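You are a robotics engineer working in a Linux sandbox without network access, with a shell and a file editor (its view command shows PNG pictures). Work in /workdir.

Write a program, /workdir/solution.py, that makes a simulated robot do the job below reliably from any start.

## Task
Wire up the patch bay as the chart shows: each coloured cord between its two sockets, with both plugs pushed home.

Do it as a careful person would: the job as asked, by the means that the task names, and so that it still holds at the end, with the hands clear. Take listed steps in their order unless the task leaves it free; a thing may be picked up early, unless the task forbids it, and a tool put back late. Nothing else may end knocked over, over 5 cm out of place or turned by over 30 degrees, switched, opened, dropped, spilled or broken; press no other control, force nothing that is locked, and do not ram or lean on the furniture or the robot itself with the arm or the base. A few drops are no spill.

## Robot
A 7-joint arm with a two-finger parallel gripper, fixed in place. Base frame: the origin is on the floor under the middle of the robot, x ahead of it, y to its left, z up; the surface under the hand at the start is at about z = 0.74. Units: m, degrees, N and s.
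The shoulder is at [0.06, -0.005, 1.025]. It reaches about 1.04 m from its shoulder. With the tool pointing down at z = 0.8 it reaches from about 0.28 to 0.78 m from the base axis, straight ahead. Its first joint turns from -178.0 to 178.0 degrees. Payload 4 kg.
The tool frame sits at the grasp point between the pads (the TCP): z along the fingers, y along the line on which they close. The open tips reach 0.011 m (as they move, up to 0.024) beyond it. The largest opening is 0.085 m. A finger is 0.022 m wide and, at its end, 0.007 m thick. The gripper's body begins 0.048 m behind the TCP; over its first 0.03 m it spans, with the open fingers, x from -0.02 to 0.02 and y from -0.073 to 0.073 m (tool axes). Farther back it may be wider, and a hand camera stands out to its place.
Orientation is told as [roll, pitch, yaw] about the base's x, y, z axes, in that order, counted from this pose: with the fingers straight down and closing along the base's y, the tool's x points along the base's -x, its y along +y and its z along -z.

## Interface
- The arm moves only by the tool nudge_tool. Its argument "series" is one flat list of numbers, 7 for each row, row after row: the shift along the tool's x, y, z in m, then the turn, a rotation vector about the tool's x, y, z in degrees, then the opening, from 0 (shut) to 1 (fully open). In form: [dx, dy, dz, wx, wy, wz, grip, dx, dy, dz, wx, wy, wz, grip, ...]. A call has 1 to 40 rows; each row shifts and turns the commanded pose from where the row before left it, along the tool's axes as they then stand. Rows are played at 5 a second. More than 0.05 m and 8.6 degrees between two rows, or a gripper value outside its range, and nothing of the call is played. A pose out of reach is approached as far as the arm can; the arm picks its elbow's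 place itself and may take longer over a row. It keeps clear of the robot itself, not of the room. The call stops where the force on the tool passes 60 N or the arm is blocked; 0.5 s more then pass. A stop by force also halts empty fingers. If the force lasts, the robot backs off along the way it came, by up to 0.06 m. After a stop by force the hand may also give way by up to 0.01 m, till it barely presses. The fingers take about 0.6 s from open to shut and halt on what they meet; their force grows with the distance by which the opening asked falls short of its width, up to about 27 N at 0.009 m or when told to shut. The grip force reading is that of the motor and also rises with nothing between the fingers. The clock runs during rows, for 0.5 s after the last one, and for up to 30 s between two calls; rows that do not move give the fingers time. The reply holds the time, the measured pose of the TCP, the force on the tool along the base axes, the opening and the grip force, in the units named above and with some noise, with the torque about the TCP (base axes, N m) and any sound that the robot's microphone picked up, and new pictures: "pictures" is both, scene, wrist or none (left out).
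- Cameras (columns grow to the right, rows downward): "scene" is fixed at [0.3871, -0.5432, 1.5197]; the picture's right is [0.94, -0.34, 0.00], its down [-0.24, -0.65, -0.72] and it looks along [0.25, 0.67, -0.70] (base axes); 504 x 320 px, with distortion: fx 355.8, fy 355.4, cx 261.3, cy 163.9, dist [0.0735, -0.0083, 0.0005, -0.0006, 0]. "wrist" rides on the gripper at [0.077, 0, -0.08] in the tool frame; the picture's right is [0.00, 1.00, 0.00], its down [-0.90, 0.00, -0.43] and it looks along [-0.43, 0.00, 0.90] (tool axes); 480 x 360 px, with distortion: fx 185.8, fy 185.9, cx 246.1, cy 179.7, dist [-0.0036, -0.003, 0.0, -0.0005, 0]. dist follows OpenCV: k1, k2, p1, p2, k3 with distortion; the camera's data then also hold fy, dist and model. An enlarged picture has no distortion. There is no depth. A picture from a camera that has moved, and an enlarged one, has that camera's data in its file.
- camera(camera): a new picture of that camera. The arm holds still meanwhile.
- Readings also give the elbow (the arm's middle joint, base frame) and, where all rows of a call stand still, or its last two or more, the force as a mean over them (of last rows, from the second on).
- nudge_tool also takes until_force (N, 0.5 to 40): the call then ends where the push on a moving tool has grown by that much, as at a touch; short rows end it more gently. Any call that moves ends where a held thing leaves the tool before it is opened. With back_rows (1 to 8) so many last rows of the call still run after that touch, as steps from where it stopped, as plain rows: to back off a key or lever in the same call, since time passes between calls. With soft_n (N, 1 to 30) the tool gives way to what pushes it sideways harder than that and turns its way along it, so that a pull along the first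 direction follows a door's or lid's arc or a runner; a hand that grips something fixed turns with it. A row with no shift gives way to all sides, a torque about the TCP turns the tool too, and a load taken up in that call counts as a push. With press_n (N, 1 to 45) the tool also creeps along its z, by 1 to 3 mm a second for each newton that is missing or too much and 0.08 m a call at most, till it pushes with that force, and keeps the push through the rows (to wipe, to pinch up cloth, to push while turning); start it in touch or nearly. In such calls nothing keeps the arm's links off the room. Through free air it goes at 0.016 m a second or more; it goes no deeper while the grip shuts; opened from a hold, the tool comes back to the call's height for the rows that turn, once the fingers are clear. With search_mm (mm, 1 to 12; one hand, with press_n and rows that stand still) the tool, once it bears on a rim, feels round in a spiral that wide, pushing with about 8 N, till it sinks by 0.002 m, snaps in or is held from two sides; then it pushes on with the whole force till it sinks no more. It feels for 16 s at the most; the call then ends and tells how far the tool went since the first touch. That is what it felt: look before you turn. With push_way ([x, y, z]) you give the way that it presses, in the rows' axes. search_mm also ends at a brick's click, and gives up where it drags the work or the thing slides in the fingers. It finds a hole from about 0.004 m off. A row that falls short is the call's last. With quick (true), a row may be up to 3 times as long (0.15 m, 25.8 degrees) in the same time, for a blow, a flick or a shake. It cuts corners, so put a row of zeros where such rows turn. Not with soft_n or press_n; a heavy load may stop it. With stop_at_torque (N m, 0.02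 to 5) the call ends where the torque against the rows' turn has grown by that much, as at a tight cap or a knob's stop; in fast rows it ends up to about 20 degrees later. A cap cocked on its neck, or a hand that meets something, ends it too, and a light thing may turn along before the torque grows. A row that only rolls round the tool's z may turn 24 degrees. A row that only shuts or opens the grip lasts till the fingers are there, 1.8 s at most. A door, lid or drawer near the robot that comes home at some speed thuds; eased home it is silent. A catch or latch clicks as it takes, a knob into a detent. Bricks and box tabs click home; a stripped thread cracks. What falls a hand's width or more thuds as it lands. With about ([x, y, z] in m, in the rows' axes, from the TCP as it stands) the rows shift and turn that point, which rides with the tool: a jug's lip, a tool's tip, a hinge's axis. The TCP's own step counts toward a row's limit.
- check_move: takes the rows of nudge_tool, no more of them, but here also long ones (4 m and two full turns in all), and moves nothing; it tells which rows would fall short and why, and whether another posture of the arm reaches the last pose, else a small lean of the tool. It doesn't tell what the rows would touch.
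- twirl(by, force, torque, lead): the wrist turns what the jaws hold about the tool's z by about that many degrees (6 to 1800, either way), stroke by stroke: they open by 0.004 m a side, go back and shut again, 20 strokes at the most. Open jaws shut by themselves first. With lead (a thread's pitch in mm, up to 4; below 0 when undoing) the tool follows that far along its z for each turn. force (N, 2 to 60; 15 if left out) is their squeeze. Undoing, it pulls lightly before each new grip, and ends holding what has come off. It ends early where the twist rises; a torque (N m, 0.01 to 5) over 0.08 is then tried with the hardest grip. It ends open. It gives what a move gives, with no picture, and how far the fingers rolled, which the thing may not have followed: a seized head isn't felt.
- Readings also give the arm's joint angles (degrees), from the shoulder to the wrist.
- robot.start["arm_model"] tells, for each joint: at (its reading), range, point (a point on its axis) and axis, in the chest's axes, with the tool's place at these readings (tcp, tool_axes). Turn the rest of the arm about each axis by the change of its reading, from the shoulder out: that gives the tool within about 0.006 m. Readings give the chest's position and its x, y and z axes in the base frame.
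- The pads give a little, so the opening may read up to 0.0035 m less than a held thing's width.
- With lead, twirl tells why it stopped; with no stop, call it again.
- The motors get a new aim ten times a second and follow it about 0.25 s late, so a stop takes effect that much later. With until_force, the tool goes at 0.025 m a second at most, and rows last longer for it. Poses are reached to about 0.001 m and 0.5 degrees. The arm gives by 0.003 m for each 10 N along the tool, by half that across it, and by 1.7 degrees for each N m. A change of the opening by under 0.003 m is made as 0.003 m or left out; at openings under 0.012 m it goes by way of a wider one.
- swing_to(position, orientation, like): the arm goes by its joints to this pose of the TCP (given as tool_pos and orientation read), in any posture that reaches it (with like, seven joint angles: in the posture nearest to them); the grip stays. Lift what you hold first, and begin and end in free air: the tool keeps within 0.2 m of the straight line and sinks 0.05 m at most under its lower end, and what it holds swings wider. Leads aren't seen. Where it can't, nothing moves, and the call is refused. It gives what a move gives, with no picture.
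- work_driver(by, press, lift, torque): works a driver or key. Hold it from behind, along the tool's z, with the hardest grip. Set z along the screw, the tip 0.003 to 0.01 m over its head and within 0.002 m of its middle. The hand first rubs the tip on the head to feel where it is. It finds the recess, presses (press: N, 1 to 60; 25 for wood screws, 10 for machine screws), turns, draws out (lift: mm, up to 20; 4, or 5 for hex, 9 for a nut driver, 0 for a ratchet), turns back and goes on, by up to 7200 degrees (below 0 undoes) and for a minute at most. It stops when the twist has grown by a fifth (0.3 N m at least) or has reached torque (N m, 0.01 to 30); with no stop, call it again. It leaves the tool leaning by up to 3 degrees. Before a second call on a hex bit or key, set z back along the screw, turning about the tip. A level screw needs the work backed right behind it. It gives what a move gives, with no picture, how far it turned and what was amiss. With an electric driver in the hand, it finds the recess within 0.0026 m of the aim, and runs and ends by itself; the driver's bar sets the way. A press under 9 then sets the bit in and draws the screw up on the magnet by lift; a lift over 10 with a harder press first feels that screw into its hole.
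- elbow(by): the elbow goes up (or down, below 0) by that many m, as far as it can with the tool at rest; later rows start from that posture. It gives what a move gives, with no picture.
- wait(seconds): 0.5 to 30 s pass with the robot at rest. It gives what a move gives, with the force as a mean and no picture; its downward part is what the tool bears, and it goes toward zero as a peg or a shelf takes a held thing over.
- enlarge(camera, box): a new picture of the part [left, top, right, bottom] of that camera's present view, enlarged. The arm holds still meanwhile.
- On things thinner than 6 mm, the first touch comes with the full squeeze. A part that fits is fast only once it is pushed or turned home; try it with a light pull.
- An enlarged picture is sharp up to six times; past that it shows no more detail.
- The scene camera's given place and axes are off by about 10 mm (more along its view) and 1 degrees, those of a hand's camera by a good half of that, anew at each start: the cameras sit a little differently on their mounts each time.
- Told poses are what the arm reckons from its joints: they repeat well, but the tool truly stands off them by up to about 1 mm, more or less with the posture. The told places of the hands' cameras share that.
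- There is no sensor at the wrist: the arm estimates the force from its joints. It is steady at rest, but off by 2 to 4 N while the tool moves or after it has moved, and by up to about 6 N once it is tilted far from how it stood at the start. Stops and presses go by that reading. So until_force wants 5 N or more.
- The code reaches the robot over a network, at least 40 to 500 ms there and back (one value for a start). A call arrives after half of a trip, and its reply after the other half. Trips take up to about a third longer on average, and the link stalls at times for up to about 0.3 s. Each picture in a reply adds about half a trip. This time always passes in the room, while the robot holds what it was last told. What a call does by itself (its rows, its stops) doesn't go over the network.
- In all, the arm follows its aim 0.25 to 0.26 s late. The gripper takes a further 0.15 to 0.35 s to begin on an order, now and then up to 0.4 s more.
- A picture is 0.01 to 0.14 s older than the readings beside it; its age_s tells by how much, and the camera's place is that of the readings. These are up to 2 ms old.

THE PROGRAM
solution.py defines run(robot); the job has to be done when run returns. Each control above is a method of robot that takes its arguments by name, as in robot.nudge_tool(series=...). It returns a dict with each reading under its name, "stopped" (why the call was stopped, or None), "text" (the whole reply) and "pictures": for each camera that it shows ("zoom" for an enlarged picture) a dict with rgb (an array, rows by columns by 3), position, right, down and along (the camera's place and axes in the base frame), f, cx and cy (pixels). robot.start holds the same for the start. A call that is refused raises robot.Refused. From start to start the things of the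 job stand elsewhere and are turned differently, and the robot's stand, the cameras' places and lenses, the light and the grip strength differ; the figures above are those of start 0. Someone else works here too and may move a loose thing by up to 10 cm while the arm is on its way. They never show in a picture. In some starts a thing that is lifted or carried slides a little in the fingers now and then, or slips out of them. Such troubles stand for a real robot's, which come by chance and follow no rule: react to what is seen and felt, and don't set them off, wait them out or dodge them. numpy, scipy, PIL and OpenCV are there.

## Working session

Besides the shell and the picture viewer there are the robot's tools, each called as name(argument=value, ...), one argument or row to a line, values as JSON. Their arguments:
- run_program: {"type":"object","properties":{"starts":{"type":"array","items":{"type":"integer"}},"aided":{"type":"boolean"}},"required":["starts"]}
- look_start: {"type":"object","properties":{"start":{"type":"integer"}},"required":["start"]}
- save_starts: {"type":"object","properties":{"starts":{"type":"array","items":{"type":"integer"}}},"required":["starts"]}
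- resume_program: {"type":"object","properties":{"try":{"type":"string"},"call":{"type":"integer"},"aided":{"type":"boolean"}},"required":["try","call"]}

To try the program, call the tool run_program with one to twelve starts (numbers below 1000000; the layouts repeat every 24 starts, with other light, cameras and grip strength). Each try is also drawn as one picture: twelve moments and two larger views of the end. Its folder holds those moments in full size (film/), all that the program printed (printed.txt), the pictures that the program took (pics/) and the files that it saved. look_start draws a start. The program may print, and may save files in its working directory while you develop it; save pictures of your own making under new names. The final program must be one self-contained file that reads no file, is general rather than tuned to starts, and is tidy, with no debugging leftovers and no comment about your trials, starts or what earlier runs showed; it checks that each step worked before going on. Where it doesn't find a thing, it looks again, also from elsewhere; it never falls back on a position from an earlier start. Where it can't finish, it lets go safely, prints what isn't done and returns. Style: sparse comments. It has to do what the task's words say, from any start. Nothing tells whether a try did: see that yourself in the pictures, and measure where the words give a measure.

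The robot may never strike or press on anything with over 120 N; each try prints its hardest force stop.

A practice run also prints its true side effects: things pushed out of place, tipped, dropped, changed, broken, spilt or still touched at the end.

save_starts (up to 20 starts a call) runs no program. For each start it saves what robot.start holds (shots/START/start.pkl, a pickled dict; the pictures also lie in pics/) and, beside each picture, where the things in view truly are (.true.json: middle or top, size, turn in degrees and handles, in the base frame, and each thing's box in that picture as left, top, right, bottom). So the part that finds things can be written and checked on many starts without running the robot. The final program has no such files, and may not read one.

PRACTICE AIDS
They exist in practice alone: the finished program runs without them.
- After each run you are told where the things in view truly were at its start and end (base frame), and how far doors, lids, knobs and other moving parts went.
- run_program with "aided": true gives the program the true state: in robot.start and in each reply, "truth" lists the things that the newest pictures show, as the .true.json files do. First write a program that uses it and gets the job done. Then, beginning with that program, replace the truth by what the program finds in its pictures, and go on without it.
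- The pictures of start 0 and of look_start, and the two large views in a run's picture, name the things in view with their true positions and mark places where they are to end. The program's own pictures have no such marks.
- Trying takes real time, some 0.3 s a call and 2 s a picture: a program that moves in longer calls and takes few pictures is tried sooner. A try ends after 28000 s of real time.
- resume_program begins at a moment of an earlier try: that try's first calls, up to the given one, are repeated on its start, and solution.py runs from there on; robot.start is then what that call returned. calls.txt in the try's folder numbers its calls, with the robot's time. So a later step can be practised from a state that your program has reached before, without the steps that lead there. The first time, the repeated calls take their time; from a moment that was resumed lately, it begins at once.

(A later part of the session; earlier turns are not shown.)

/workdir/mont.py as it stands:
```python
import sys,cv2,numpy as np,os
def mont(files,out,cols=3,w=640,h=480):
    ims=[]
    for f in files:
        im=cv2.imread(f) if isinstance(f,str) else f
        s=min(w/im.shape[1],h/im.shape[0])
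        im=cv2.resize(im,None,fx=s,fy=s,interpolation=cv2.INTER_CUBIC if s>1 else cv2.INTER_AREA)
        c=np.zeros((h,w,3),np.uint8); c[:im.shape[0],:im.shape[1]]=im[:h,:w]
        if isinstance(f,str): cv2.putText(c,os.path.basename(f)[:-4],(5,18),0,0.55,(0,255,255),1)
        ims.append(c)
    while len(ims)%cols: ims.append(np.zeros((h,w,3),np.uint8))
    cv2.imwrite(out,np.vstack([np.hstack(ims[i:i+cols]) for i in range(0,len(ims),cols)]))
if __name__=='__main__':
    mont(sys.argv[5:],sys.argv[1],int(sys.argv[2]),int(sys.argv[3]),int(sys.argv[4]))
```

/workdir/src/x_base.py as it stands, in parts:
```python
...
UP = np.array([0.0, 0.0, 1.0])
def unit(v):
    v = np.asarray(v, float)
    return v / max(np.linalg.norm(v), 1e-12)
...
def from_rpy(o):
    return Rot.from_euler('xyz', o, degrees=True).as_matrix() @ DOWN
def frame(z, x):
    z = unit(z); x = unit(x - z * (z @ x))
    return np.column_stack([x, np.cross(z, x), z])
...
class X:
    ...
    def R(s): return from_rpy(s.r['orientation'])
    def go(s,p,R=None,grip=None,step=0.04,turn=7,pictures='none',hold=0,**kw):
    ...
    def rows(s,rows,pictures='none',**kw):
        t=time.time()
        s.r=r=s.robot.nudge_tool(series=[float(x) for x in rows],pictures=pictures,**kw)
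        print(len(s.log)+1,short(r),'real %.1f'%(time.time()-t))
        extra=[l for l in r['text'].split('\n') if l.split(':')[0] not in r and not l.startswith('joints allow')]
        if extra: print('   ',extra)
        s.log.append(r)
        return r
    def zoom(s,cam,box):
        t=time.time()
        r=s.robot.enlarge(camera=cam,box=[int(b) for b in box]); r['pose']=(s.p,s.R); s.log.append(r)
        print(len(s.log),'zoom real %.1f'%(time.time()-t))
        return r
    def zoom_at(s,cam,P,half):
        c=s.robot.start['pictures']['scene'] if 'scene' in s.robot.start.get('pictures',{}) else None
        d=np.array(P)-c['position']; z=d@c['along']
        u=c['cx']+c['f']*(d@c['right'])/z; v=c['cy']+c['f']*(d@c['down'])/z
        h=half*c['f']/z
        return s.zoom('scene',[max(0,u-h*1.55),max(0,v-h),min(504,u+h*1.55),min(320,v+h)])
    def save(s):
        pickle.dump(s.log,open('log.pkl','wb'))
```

```bash
cd /workdir; cat src/x_base.py > solution.py; cat >> solution.py <<'EOF'
def sock(r,i): return np.array([0.5526+0.0518*r-0.00024*i,0.3690-0.038*i-0.0003*r,0.787])
def run(robot):
    x=X(robot)
    al=np.radians(60); ca,sa=np.cos(al),np.sin(al)
    def snap(P,h=0.16):
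        x.zoom_at('scene',P,h)
    def pick(c,t,floor=0.749):
        t=unit(t); R=frame(t*sa-UP*ca,t*ca+UP*sa)
        b=np.array(c)-0.013*t
        p=b-0.0075*t; p[2]=floor+0.0015+0.019
        x.go(p+[0,0,0.06],R,grip=0.32,pictures='wrist')
        x.go(p,R,step=0.015,pictures='wrist')
        snap(p,0.06)
        x.rows([0,0,0,0,0,0,0],pictures='wrist'); x.grip=0
        tip=x.R.T@(np.array(c)+0.036*t-x.p); ax=x.R.T@t
        print('tip',tip,ax)
        x.go(p+[0,0,0.08],R,step=0.02,pictures='wrist')
        x.zoom('wrist',[176,140,316,280])
        snap(p)
        return tip
    def put(tip,S):
        h=np.array([-1.,0,0]); R=frame(-UP*sa-h*ca,-UP*ca+h*sa)
        p=S-R@tip
        x.go(p+[0,0,0.06],R,step=0.02,turn=5,pictures='wrist')
        snap([0.57,0.1,0.8],0.22)
        x.go(p+[0,0,0.006],R,step=0.02,pictures='wrist')
        x.zoom('wrist',[176,140,316,280])
        snap(S+[0,0,0.04],0.06)
        way=[float(v) for v in R.T@-UP]
        x.rows([0,0,0,0,0,0,0]*20,press_n=20,search_mm=5,push_way=way,pictures='wrist')
        print(x.r['text'])
        x.zoom('wrist',[176,140,316,280])
        snap(S+[0,0,0.04],0.06)
        x.rows([0,0,0,0,0,0,0]*10,press_n=35,push_way=way,pictures='wrist')
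        print(x.r['text'])
        x.zoom('wrist',[176,140,316,280])
        x.rows([0,0,0,0,0,0,0.3]); x.grip=0.3
        x.go(x.p-0.07*R[:,2],R,step=0.02,pictures='wrist')
        x.go(x.p+[-0.05,0,0.08],from_rpy([0,0,0]),pictures='both')
        snap([0.57,0.1,0.8],0.22)
    tip=pick([0.522,-0.011,0.756],[0,1,0])
    put(tip,sock(1,5))
    print(x.r['truth'])
    x.save()
EOF
```

```text
(no output)
```

run_program(
  starts=[0],
  aided=true,
)

```text
start 0: the program ran to its end; ended at 33 s after 21 calls; force stops 0; side effects: none; picture: runs/005_start0/film.png
truly, at the start (base frame, m): orange patch cord middle [0.539, -0.129, 0.752]; orange jack plug middle [0.522, -0.011, 0.756], turned -179.0 degrees; orange jack plug middle [0.556, -0.011, 0.756], turned -180.0 degrees; green patch cord middle [0.539, 0.589, 0.752]; green jack plug middle [0.522, 0.471, 0.756], turned 0.0 degrees; green jack plug middle [0.556, 0.471, 0.756], turned -1.0 degrees; red patch cord middle [0.613, 0.589, 0.752]; red jack plug middle [0.596, 0.471, 0.756], turned -1.0 degrees; red jack plug middle [0.63, 0.471, 0.756], turned -180.0 degrees; white patch cord middle [0.687, 0.589, 0.752]; white jack plug middle [0.67, 0.471, 0.756], turned 0.0 degrees; white jack plug middle [0.704, 0.471, 0.756], turned -1.0 degrees; purple patch cord middle [0.761, 0.589, 0.752]; purple jack plug middle [0.744, 0.471, 0.756], turned -1.0 degrees; purple jack plug middle [0.778, 0.471, 0.756], turned -180.0 degrees; blue patch cord middle [0.613, -0.129, 0.752]
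truly, at the end (base frame, m): orange patch cord middle [0.658, 0.11, 0.841]; orange jack plug middle [0.603, 0.179, 0.793], turned 0.0 degrees; orange jack plug middle [0.573, 0.052, 0.756], turned -78.0 degrees; green patch cord middle [0.539, 0.589, 0.752]; green jack plug middle [0.522, 0.471, 0.756], turned 0.0 degrees; green jack plug middle [0.556, 0.471, 0.756], turned -1.0 degrees; red patch cord middle [0.613, 0.589, 0.752]; red jack plug middle [0.596, 0.471, 0.756], turned -1.0 degrees; red jack plug middle [0.63, 0.471, 0.756], turned -180.0 degrees; white patch cord middle [0.687, 0.589, 0.752]; white jack plug middle [0.67, 0.471, 0.756], turned 0.0 degrees; white jack plug middle [0.704, 0.471, 0.756], turned -1.0 degrees; purple patch cord middle [0.761, 0.589, 0.752]; purple jack plug middle [0.744, 0.471, 0.756], turned -1.0 degrees; purple jack plug middle [0.778, 0.471, 0.756], turned -180.0 degrees; blue patch cord middle [0.613, -0.129, 0.752]
716, 0.097, 0.872], [0.717, 0.1, 0.861], [0.603, 0.179, 0.834], [0.605, 0.059, 0.77]], 'top_z': 0.885}, {'name': 'orange jack plug', 'centre': [0.603, 0.179, 0.793], 'size': [0.014, 0.014, 0.072], 'yaw': 0.0, 'tilt': 0, 'foot_top_z': [0.757, 0.829]}, {'name': 'orange jack plug', 'centre': [0.573, 0.052, 0.756], 'size': [0.014, 0.014, 0.072], 'yaw': -78.0, 'tilt': 67, 'foot_top_z': [0.735, 0.777]}, {'name': 'green patch cord', 'centre': [0.539, 0.589, 0.752], 'corners': [[0.556, 0.507, 0.756], [0.552, 0.657, 0.751], [0.527, 0.657, 0.751], [0.522, 0.507, 0.756]], 'top_z': 0.756}, {'name': 'green jack plug', 'centre': [0.522, 0.471, 0.756], 'size': [0.014, 0.014, 0.072], 'yaw': 0.0, 'tilt': 90, 'foot_top_z': [0.749, 0.763]}, {'name': 'green jack plug', 'centre': [0.556, 0.471, 0.756], 'size': [0.014, 0.014,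 0.072], 'yaw': -1.0, 'tilt': 90, 'foot_top_z': [0.749, 0.763]}, {'name': 'red patch cord', 'centre': [0.613, 0.589, 0.752], 'corners': [[0.63, 0.507, 0.756], [0.623, 0.662, 0.751], [0.598, 0.659, 0.751], [0.596, 0.507, 0.756]], 'top_z': 0.756}, {'name': 'red jack plug', 'centre': [0.596, 0.471, 0.756], 'size': [0.014, 0.014, 0.072], 'yaw': -1.0, 'tilt': 90, 'foot_top_z': [0.749, 0.763]}, {'name': 'red jack plug', 'centre': [0.63, 0.471, 0.756], 'size': [0.014, 0.014, 0.072], 'yaw': -180.0, 'tilt': 90, 'foot_top_z': [0.749, 0.763]}, {'name': 'white patch cord', 'centre': [0.687, 0.589, 0.752], 'corners': [[0.704, 0.507, 0.756], [0.7, 0.657, 0.751], [0.675, 0.657, 0.751], [0.67, 0.507, 0.756]], 'top_z': 0.756}, {'name': 'white jack plug', 'centre': [0.67, 0.471, 0.756], 'size': [0.014, 0.014, 0.072], 'yaw': 0.0, 'tilt': 90, 'foot_top_z': [0.749, 0.763]}, {'name': 'white jack plug', 'centre': [0.704, 0.471, 0.756], 'size': [0.014, 0.014, 0.072], 'yaw': -1.0, 'tilt': 90, 'foot_top_z': [0.749, 0.763]}, {'name': 'purple patch cord', 'centre': [0.761, 0.589, 0.752], 'corners': [[0.778, 0.507, 0.756], [0.774, 0.657, 0.751], [0.75, 0.656, 0.751], [0.744, 0.507, 0.756]], 'top_z': 0.756}, {'name': 'purple jack plug', 'centre': [0.744, 0.471, 0.756], 'size': [0.014, 0.014, 0.072], 'yaw': -1.0, 'tilt': 90, 'foot_top_z': [0.749, 0.763]}, {'name': 'purple jack plug', 'centre': [0.778, 0.471, 0.756], 'size': [0.014, 0.014, 0.072], 'yaw': -180.0, 'tilt': 90, 'foot_top_z': [0.749, 0.763]}, {'name': 'blue patch cord', 'centre': [0.613, -0.129, 0.752], 'corners': [[0.628, -0.199, 0.751], [0.63, -0.047, 0.756], [0.596, -0.047, 0.756], [0.604, -0.199, 0.751]], 'top_z': 0.756}]
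```

```bash
cd /workdir; P=runs/005_start0/pics; grep -v "^\[{" runs/005_start0/printed.txt | cut -c1-400 | grep -v "^chest\|zoom real"; ls $P/*.png | wc -l; python3 mont.py v/a.png 4 480 360 $(ls $P/*.png | sed -n 3,14p);  python3 mont.py v/b.png 4 480 360 $(ls $P/*.png | sed -n 15,26p)
```

```text
1 t=3.6 p=[0.5223, -0.0318, 0.8293] o=[0.0, 60.0, -89.7] F=[-0.2, 0.0, 1.5] w=0.0276 f=0.1 q=[-43, 62, -18, 83, -34, 75, 140] stop=None real 3.3
2 t=5.3 p=[0.5212, -0.0313, 0.7703] o=[0.2, 60.0, -90.1] F=[-0.6, -1.7, 4.5] w=0.0276 f=0.1 q=[-43, 68, -18, 82, -34, 71, 144] stop=None real 1.7
4 t=7.0 p=[0.521, -0.0313, 0.7706] o=[0.1, 59.9, -90.2] F=[-1.3, -1.6, 4.5] w=0.0143 f=26.7 q=[-43, 68, -18, 82, -34, 71, 144] stop=None real 3.7
tip [0.01560542 0.00070567 0.05603412] [ 0.50150768 -0.00500061  0.86513874]
5 t=8.6 p=[0.5225, -0.0324, 0.8492] o=[0.1, 59.9, -90.1] F=[1.9, -0.2, 2.2] w=0.0143 f=26.3 q=[-43, 60, -18, 84, -35, 76, 139] stop=None real 5.3
8 t=15.1 p=[0.589, 0.1787, 0.9033] o=[0.1, -29.6, 0.1] F=[-1.3, -2.3, -1.2] w=0.0143 f=26.9 q=[30, 28, 7, 108, 27, 19, 132] stop=None real 17.6
10 t=16.9 p=[0.5887, 0.1772, 0.8486] o=[0.0, -30.1, 0.1] F=[-3.4, -2.1, 1.6] w=0.0143 f=26.8 q=[35, 34, 14, 112, 31, 9, 126] stop=None real 3.3
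13 t=23.1 p=[0.5879, 0.1787, 0.8124] o=[-0.1, -31.0, 0.3] F=[-1.3, -0.7, 0.6] w=0.0143 f=27.5 q=[40, 39, 21, 114, 31, 0, 122] stop=stopped in row 20: it sank and bears again, or is held from two sides; the commanded pose is now the measured one real 20.8
clock: 23.1
tool_pos: [0.5879, 0.1787, 0.8124]
orientation: [-0.1, -31.0, 0.3]
wrist_force: [-1.3, -0.7, 0.6]
mean force: [-2.49, -1.65, 6.17]
moment: [0.33, -0.22, 0.38]
gripper_width: 0.0143
finger_force: 27.5
joint angles: [40.4, 39.4, 21.2, 114.0, 31.2, 0.4, 122.0]
elbow: [0.2692, 0.1698, 1.3479]
joints allow a turn about the tool's z of: [360.0, -190.0]
the tool went since the first touch: [-0.0005, 0.0003, -0.0117]
heard: snap
stopped in row 20: it sank and bears again, or is held from two sides; the commanded pose is now the measured one
16 t=26.6 p=[0.5878, 0.1789, 0.8124] o=[0.0, -31.5, 0.0] F=[-14.3, -6.5, 33.8] w=0.0143 f=26.7 q=[42, 40, 22, 114, 31, 0, 121] stop=None real 8.3
clock: 26.6
tool_pos: [0.5878, 0.1789, 0.8124]
orientation: [0.0, -31.5, 0.0]
wrist_force: [-14.3, -6.5, 33.8]
mean force: [-12.09, -5.18, 29.23]
moment: [0.47, 0.22, 0.58]
gripper_width: 0.0143
finger_force: 26.7
joint angles: [41.5, 39.8, 22.4, 114.3, 31.1, -0.4, 121.4]
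elbow: [0.2671, 0.175, 1.346]
joints allow a turn about the tool's z of: [360.0, -110.0]
18 t=29.1 p=[0.5878, 0.1789, 0.8123] o=[0.0, -31.4, 0.0] F=[-1.6, -2.9, -0.2] w=0.0251 f=0.1 q=[42, 40, 22, 114, 31, 0, 121] stop=None real 5.4
19 t=30.8 p=[0.554, 0.1785, 0.8537] o=[-0.1, -29.7, 0.2] F=[-1.2, -0.2, -0.3] w=0.0251 f=0.1 q=[41, 31, 18, 117, 32, 8, 122] stop=None real 2.4
20 t=32.8 p=[0.5037, 0.1787, 0.9334] o=[-0.2, 0.0, 0.2] F=[-0.3, -1.6, -1.2] w=0.0251 f=0.0 q=[13, 30, -14, 89, 8, 62, 152] stop=None real 2.0
23
```

View /workdir/v/a.png

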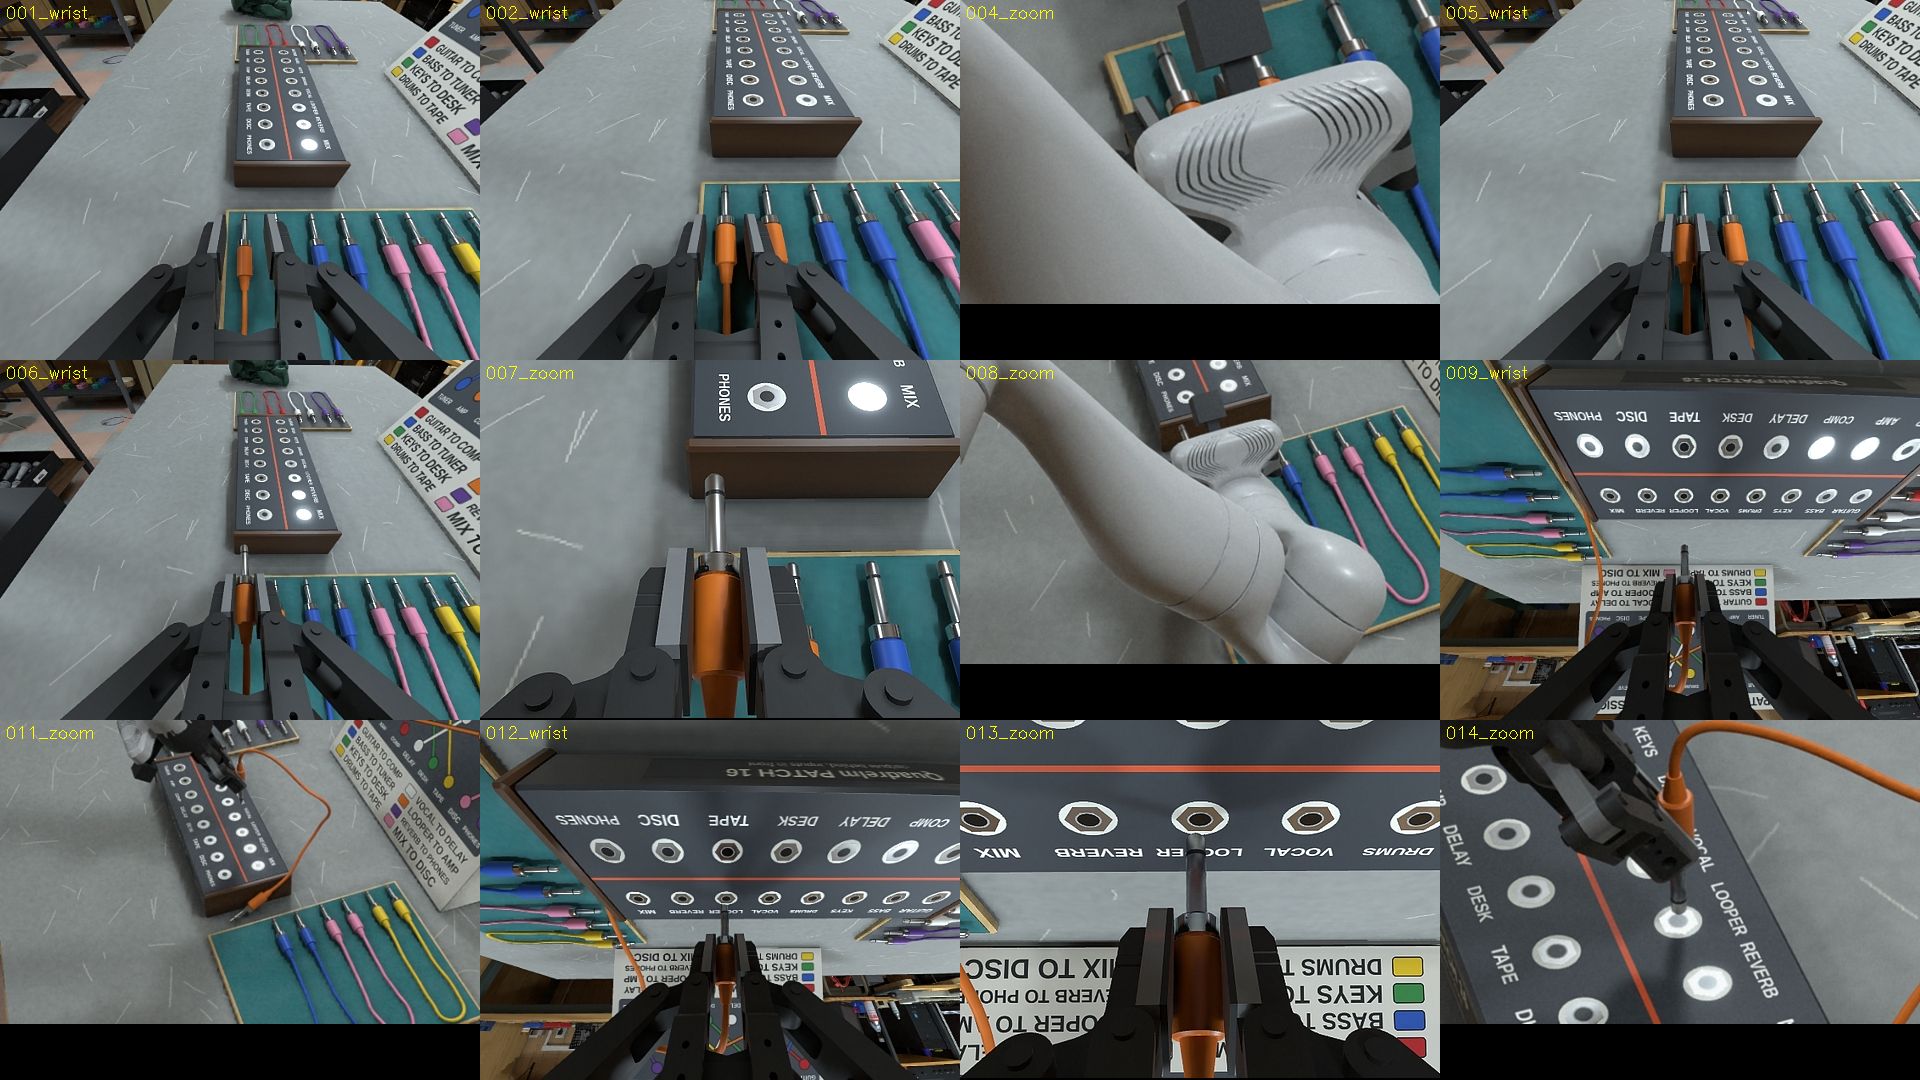

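View /workdir/v/b.png

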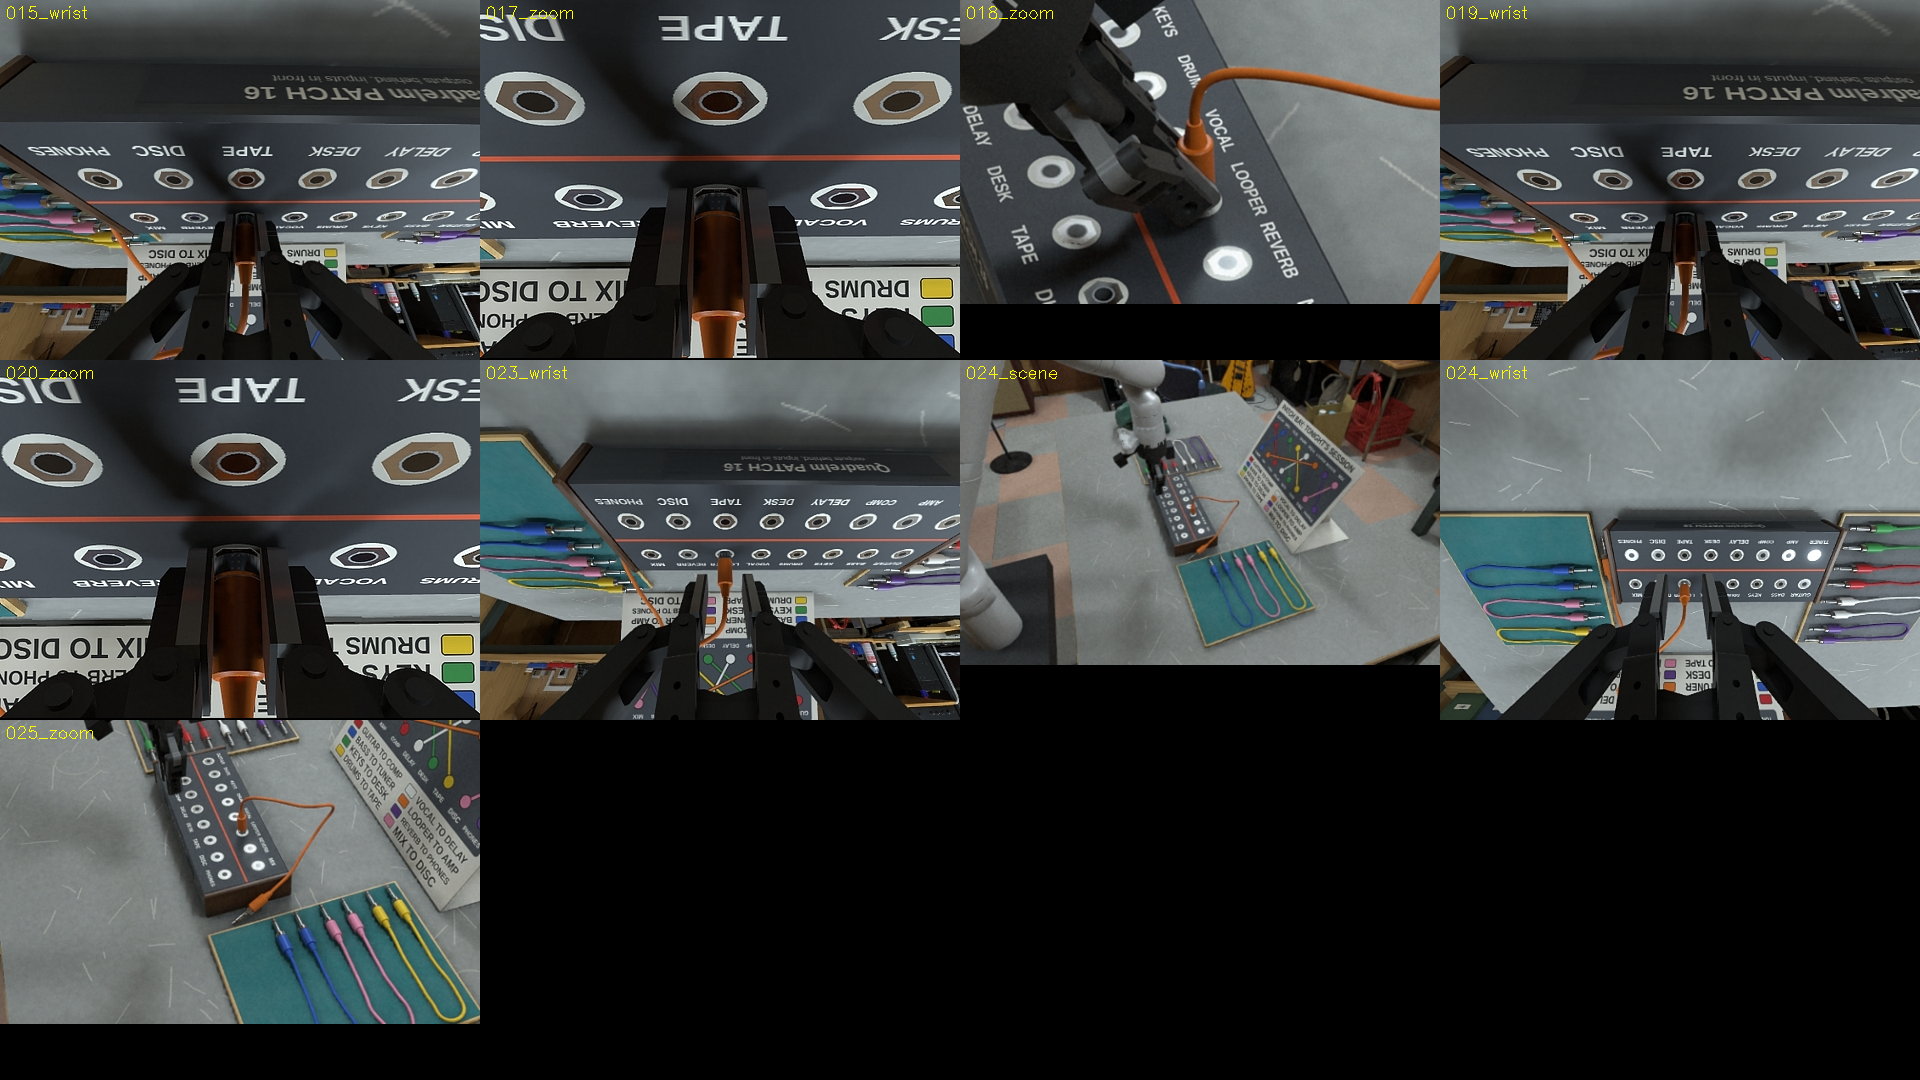

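```bash
cd /workdir; cat > kin0.py <<'EOF'
import pickle,sys,time
sys.path.insert(0,'src')
from x_base import *
st=pickle.load(open('shots/0/start.pkl','rb'))
m=st['arm_model']
AT=np.radians(m['at']);AX=np.array([unit(a) for a in m['axis']]);PT=np.array(m['point'])+st['chest position'];LIM=np.radians(m['range'])
T0=np.array(m['tcp'])+st['chest position'];R0=np.array(m['tool_axes']).T
def fk(q):
    R=np.eye(3);t=np.zeros(3);ax=[];pt=[]
    for i in range(7):
        ax.append(R@AX[i]);pt.append(R@PT[i]+t)
        Q=cv2.Rodrigues(AX[i]*(q[i]-AT[i]))[0]
        t=R@(PT[i]-Q@PT[i])+t;R=R@Q
    return R@T0+t,R@R0,np.array(ax),np.array(pt)
def follow(q,p,R,W,bias=0,ref=None):
    p0,Ra,_,_=fk(q);rv=cv2.Rodrigues(R@Ra.T)[0].ravel()
    n=int(max(2,np.linalg.norm(p-p0)/0.01,np.degrees(np.linalg.norm(rv))/2))
    for k in list(range(1,n+1))+[n]*3:
        pt=p0+(p-p0)*k/n;Rt=cv2.Rodrigues(rv*k/n)[0]@Ra
        for it in range(2):
            a,b,ax,P=fk(q)
            J=np.vstack([np.cross(ax,a-P).T,ax.T])
            e=np.r_[pt-a,cv2.Rodrigues(Rt@b.T)[0].ravel()]
            w=W.copy()
            for _ in range(2):
                Ji=(w[:,None]*J.T)@np.linalg.inv((J*w)@J.T+1e-5*np.eye(6))
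                dq=Ji@e
                if bias and it==0: dq+=(np.eye(7)-Ji@J)@(bias*(ref-q))
                bad=((q+dq<LIM[:,0])|(q+dq>LIM[:,1]))
                if not bad.any():break
                w[bad]=1e-6
            q=np.clip(q+dq,LIM[:,0],LIM[:,1])
    return q
if __name__=='__main__':
  print(fk(np.zeros(7))[3].round(4),fk(np.zeros(7))[2].round(2),fk(np.zeros(7))[:2])
  for run in ['003_start0/out','004_start0/log','005_start0/log']:
    log=[r for r in pickle.load(open(f'runs/{run}.pkl','rb')) if 'joint angles' in r]
    q=AT.copy()
    for r in log[:10]:
        qr=np.radians(r['joint angles']);p=np.array(r['tool_pos']);R=from_rpy(r['orientation'])
        qq=follow(q,p,R,np.ones(7))
        print(np.degrees(qr).round().astype(int),np.degrees(qq-qr).round().astype(int),(1000*(fk(qr)[0]-p)).round(1))
        q=qr
    print()
EOF
python3 kin0.py
```

```text
[[ 6.0100e-02  0.0000e+00  8.9640e-01]
 [ 6.0100e-02 -5.4000e-03  1.0248e+00]
 [ 6.0100e-02 -1.1700e-02  1.2352e+00]
 [ 6.0100e-02 -5.4000e-03  1.4456e+00]
 [ 6.0100e-02  1.0000e-03  1.6540e+00]
 [ 6.0200e-02  1.2000e-03  1.7599e+00]
 [ 6.0200e-02  1.4000e-03  1.9273e+00]] [[ 0.  0.  1.]
 [-0.  1.  0.]
 [ 0.  0. -1.]
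 [ 0.  1. -0.]
 [-0. -0. -1.]
 [-0.  1. -0.]
 [ 0. -0. -1.]] (array([6.01276920e-02, 1.36630083e-03, 2.06939055e+00]), array([[-1.00000016e+00,  2.80521906e-05, -1.49836473e-05],
       [-2.79739528e-05, -1.00000009e+00,  1.17042951e-04],
       [-1.50603742e-05,  1.16883372e-04,  1.00000009e+00]]))
[ 10  46 -29  61  20  78 144] [ 0  0  1  0 -1  0  0] [ 0.3 -0.9  0.1]
[ 10  49 -28  68  22  68 142] [0 0 0 0 0 0 0] [-0.3  0.2 -0.2]
[-16  43 -29  80  22  62 164] [ 0  0 -1  0  0  0  0] [0.  0.  0.2]
[-17  44 -27  93  25  50 160] [0 0 0 0 0 0 0] [ 0.4 -0.4 -0.3]
[ 18  21 -21  99  38  42 119] [0 0 0 0 0 0 0] [0.4 0.3 0.5]
[ 36  25  -2 117 114  36  40] [ 1  0  2  0  0 -1 -1] [-0.  -0.3  0.2]

[ 10  49 -28  60  21  75 145] [ 0  0  1  0 -1  0  0] [ 0.1 -0.8 -0.2]
[ 17  75 -26  10  19 112 157] [0 0 0 0 0 0 0] [ 0.4 -0.3 -0.6]
[ 21  32 -15 101  41  33 116] [0 0 0 0 0 0 0] [-0.1 -0.2 -0. ]
[  0  61 -70  60  56  89 175] [ 0  1 -2  0  1  1  0] [ 0.  -0.5 -0.1]
[ -2  53 -54  65  41  80  84] [0 0 0 0 0 0 0] [ 0.9 -0.6  0.2]
[   8   75 -103   51   88  117  175] [ 1  2 -6  0  6  0  0] [0.1 0.2 0.1]
[ -22   78 -101   73   70   87  125] [  3   8 -14   0  12  11  -3] [-0.1 -0.1  0.5]
[ 19  71 -70  37  75 110 129] [ 0  2 -7  0  7  3 -1] [ 0.4 -1.   0. ]
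[-46  64 -88 112  66  78 117] [ 0  4 -4  0  2  5 -2] [-0.2  0.3 -0.5]
[-46  63 -87 112  66  78 117] [0 0 0 0 0 0 0] [0.3 0.2 0.3]

[-43  62 -18  83 -34  75 140] [0 0 0 0 0 0 0] [0.2 0.3 0.4]
[-43  68 -18  82 -34  71 144] [0 0 0 0 0 0 0] [ 0.7 -0.2 -0.4]
[-43  68 -18  82 -34  71 144] [0 0 0 0 0 0 0] [ 0.5  0.  -0.1]
[-43  60 -18  84 -35  76 139] [ 0  0 -1  0  1  0  0] [ 0.1  0.5 -0. ]
[ 30  28   7 108  27  19 132] [0 0 0 0 0 0 0] [-0.1  0.  -0. ]
[ 35  34  14 112  31   9 126] [ 0  0  1  0 -1  0  1] [-0.2 -0.1  0. ]
[ 40  39  21 114  31   0 122] [0 0 0 0 0 0 0] [ 0.5 -0.1  0.5]
[ 42  40  22 114  31   0 121] [0 0 0 0 0 0 0] [ 0.4  0.5 -0.8]
[ 42  40  22 114  31   0 121] [0 0 0 0 0 0 0] [ 0.5 -0.1  0.1]
[ 41  31  18 117  32   7 122] [ 0  0  0  0 -1  0  1] [-1.   0.3 -0.7]
```

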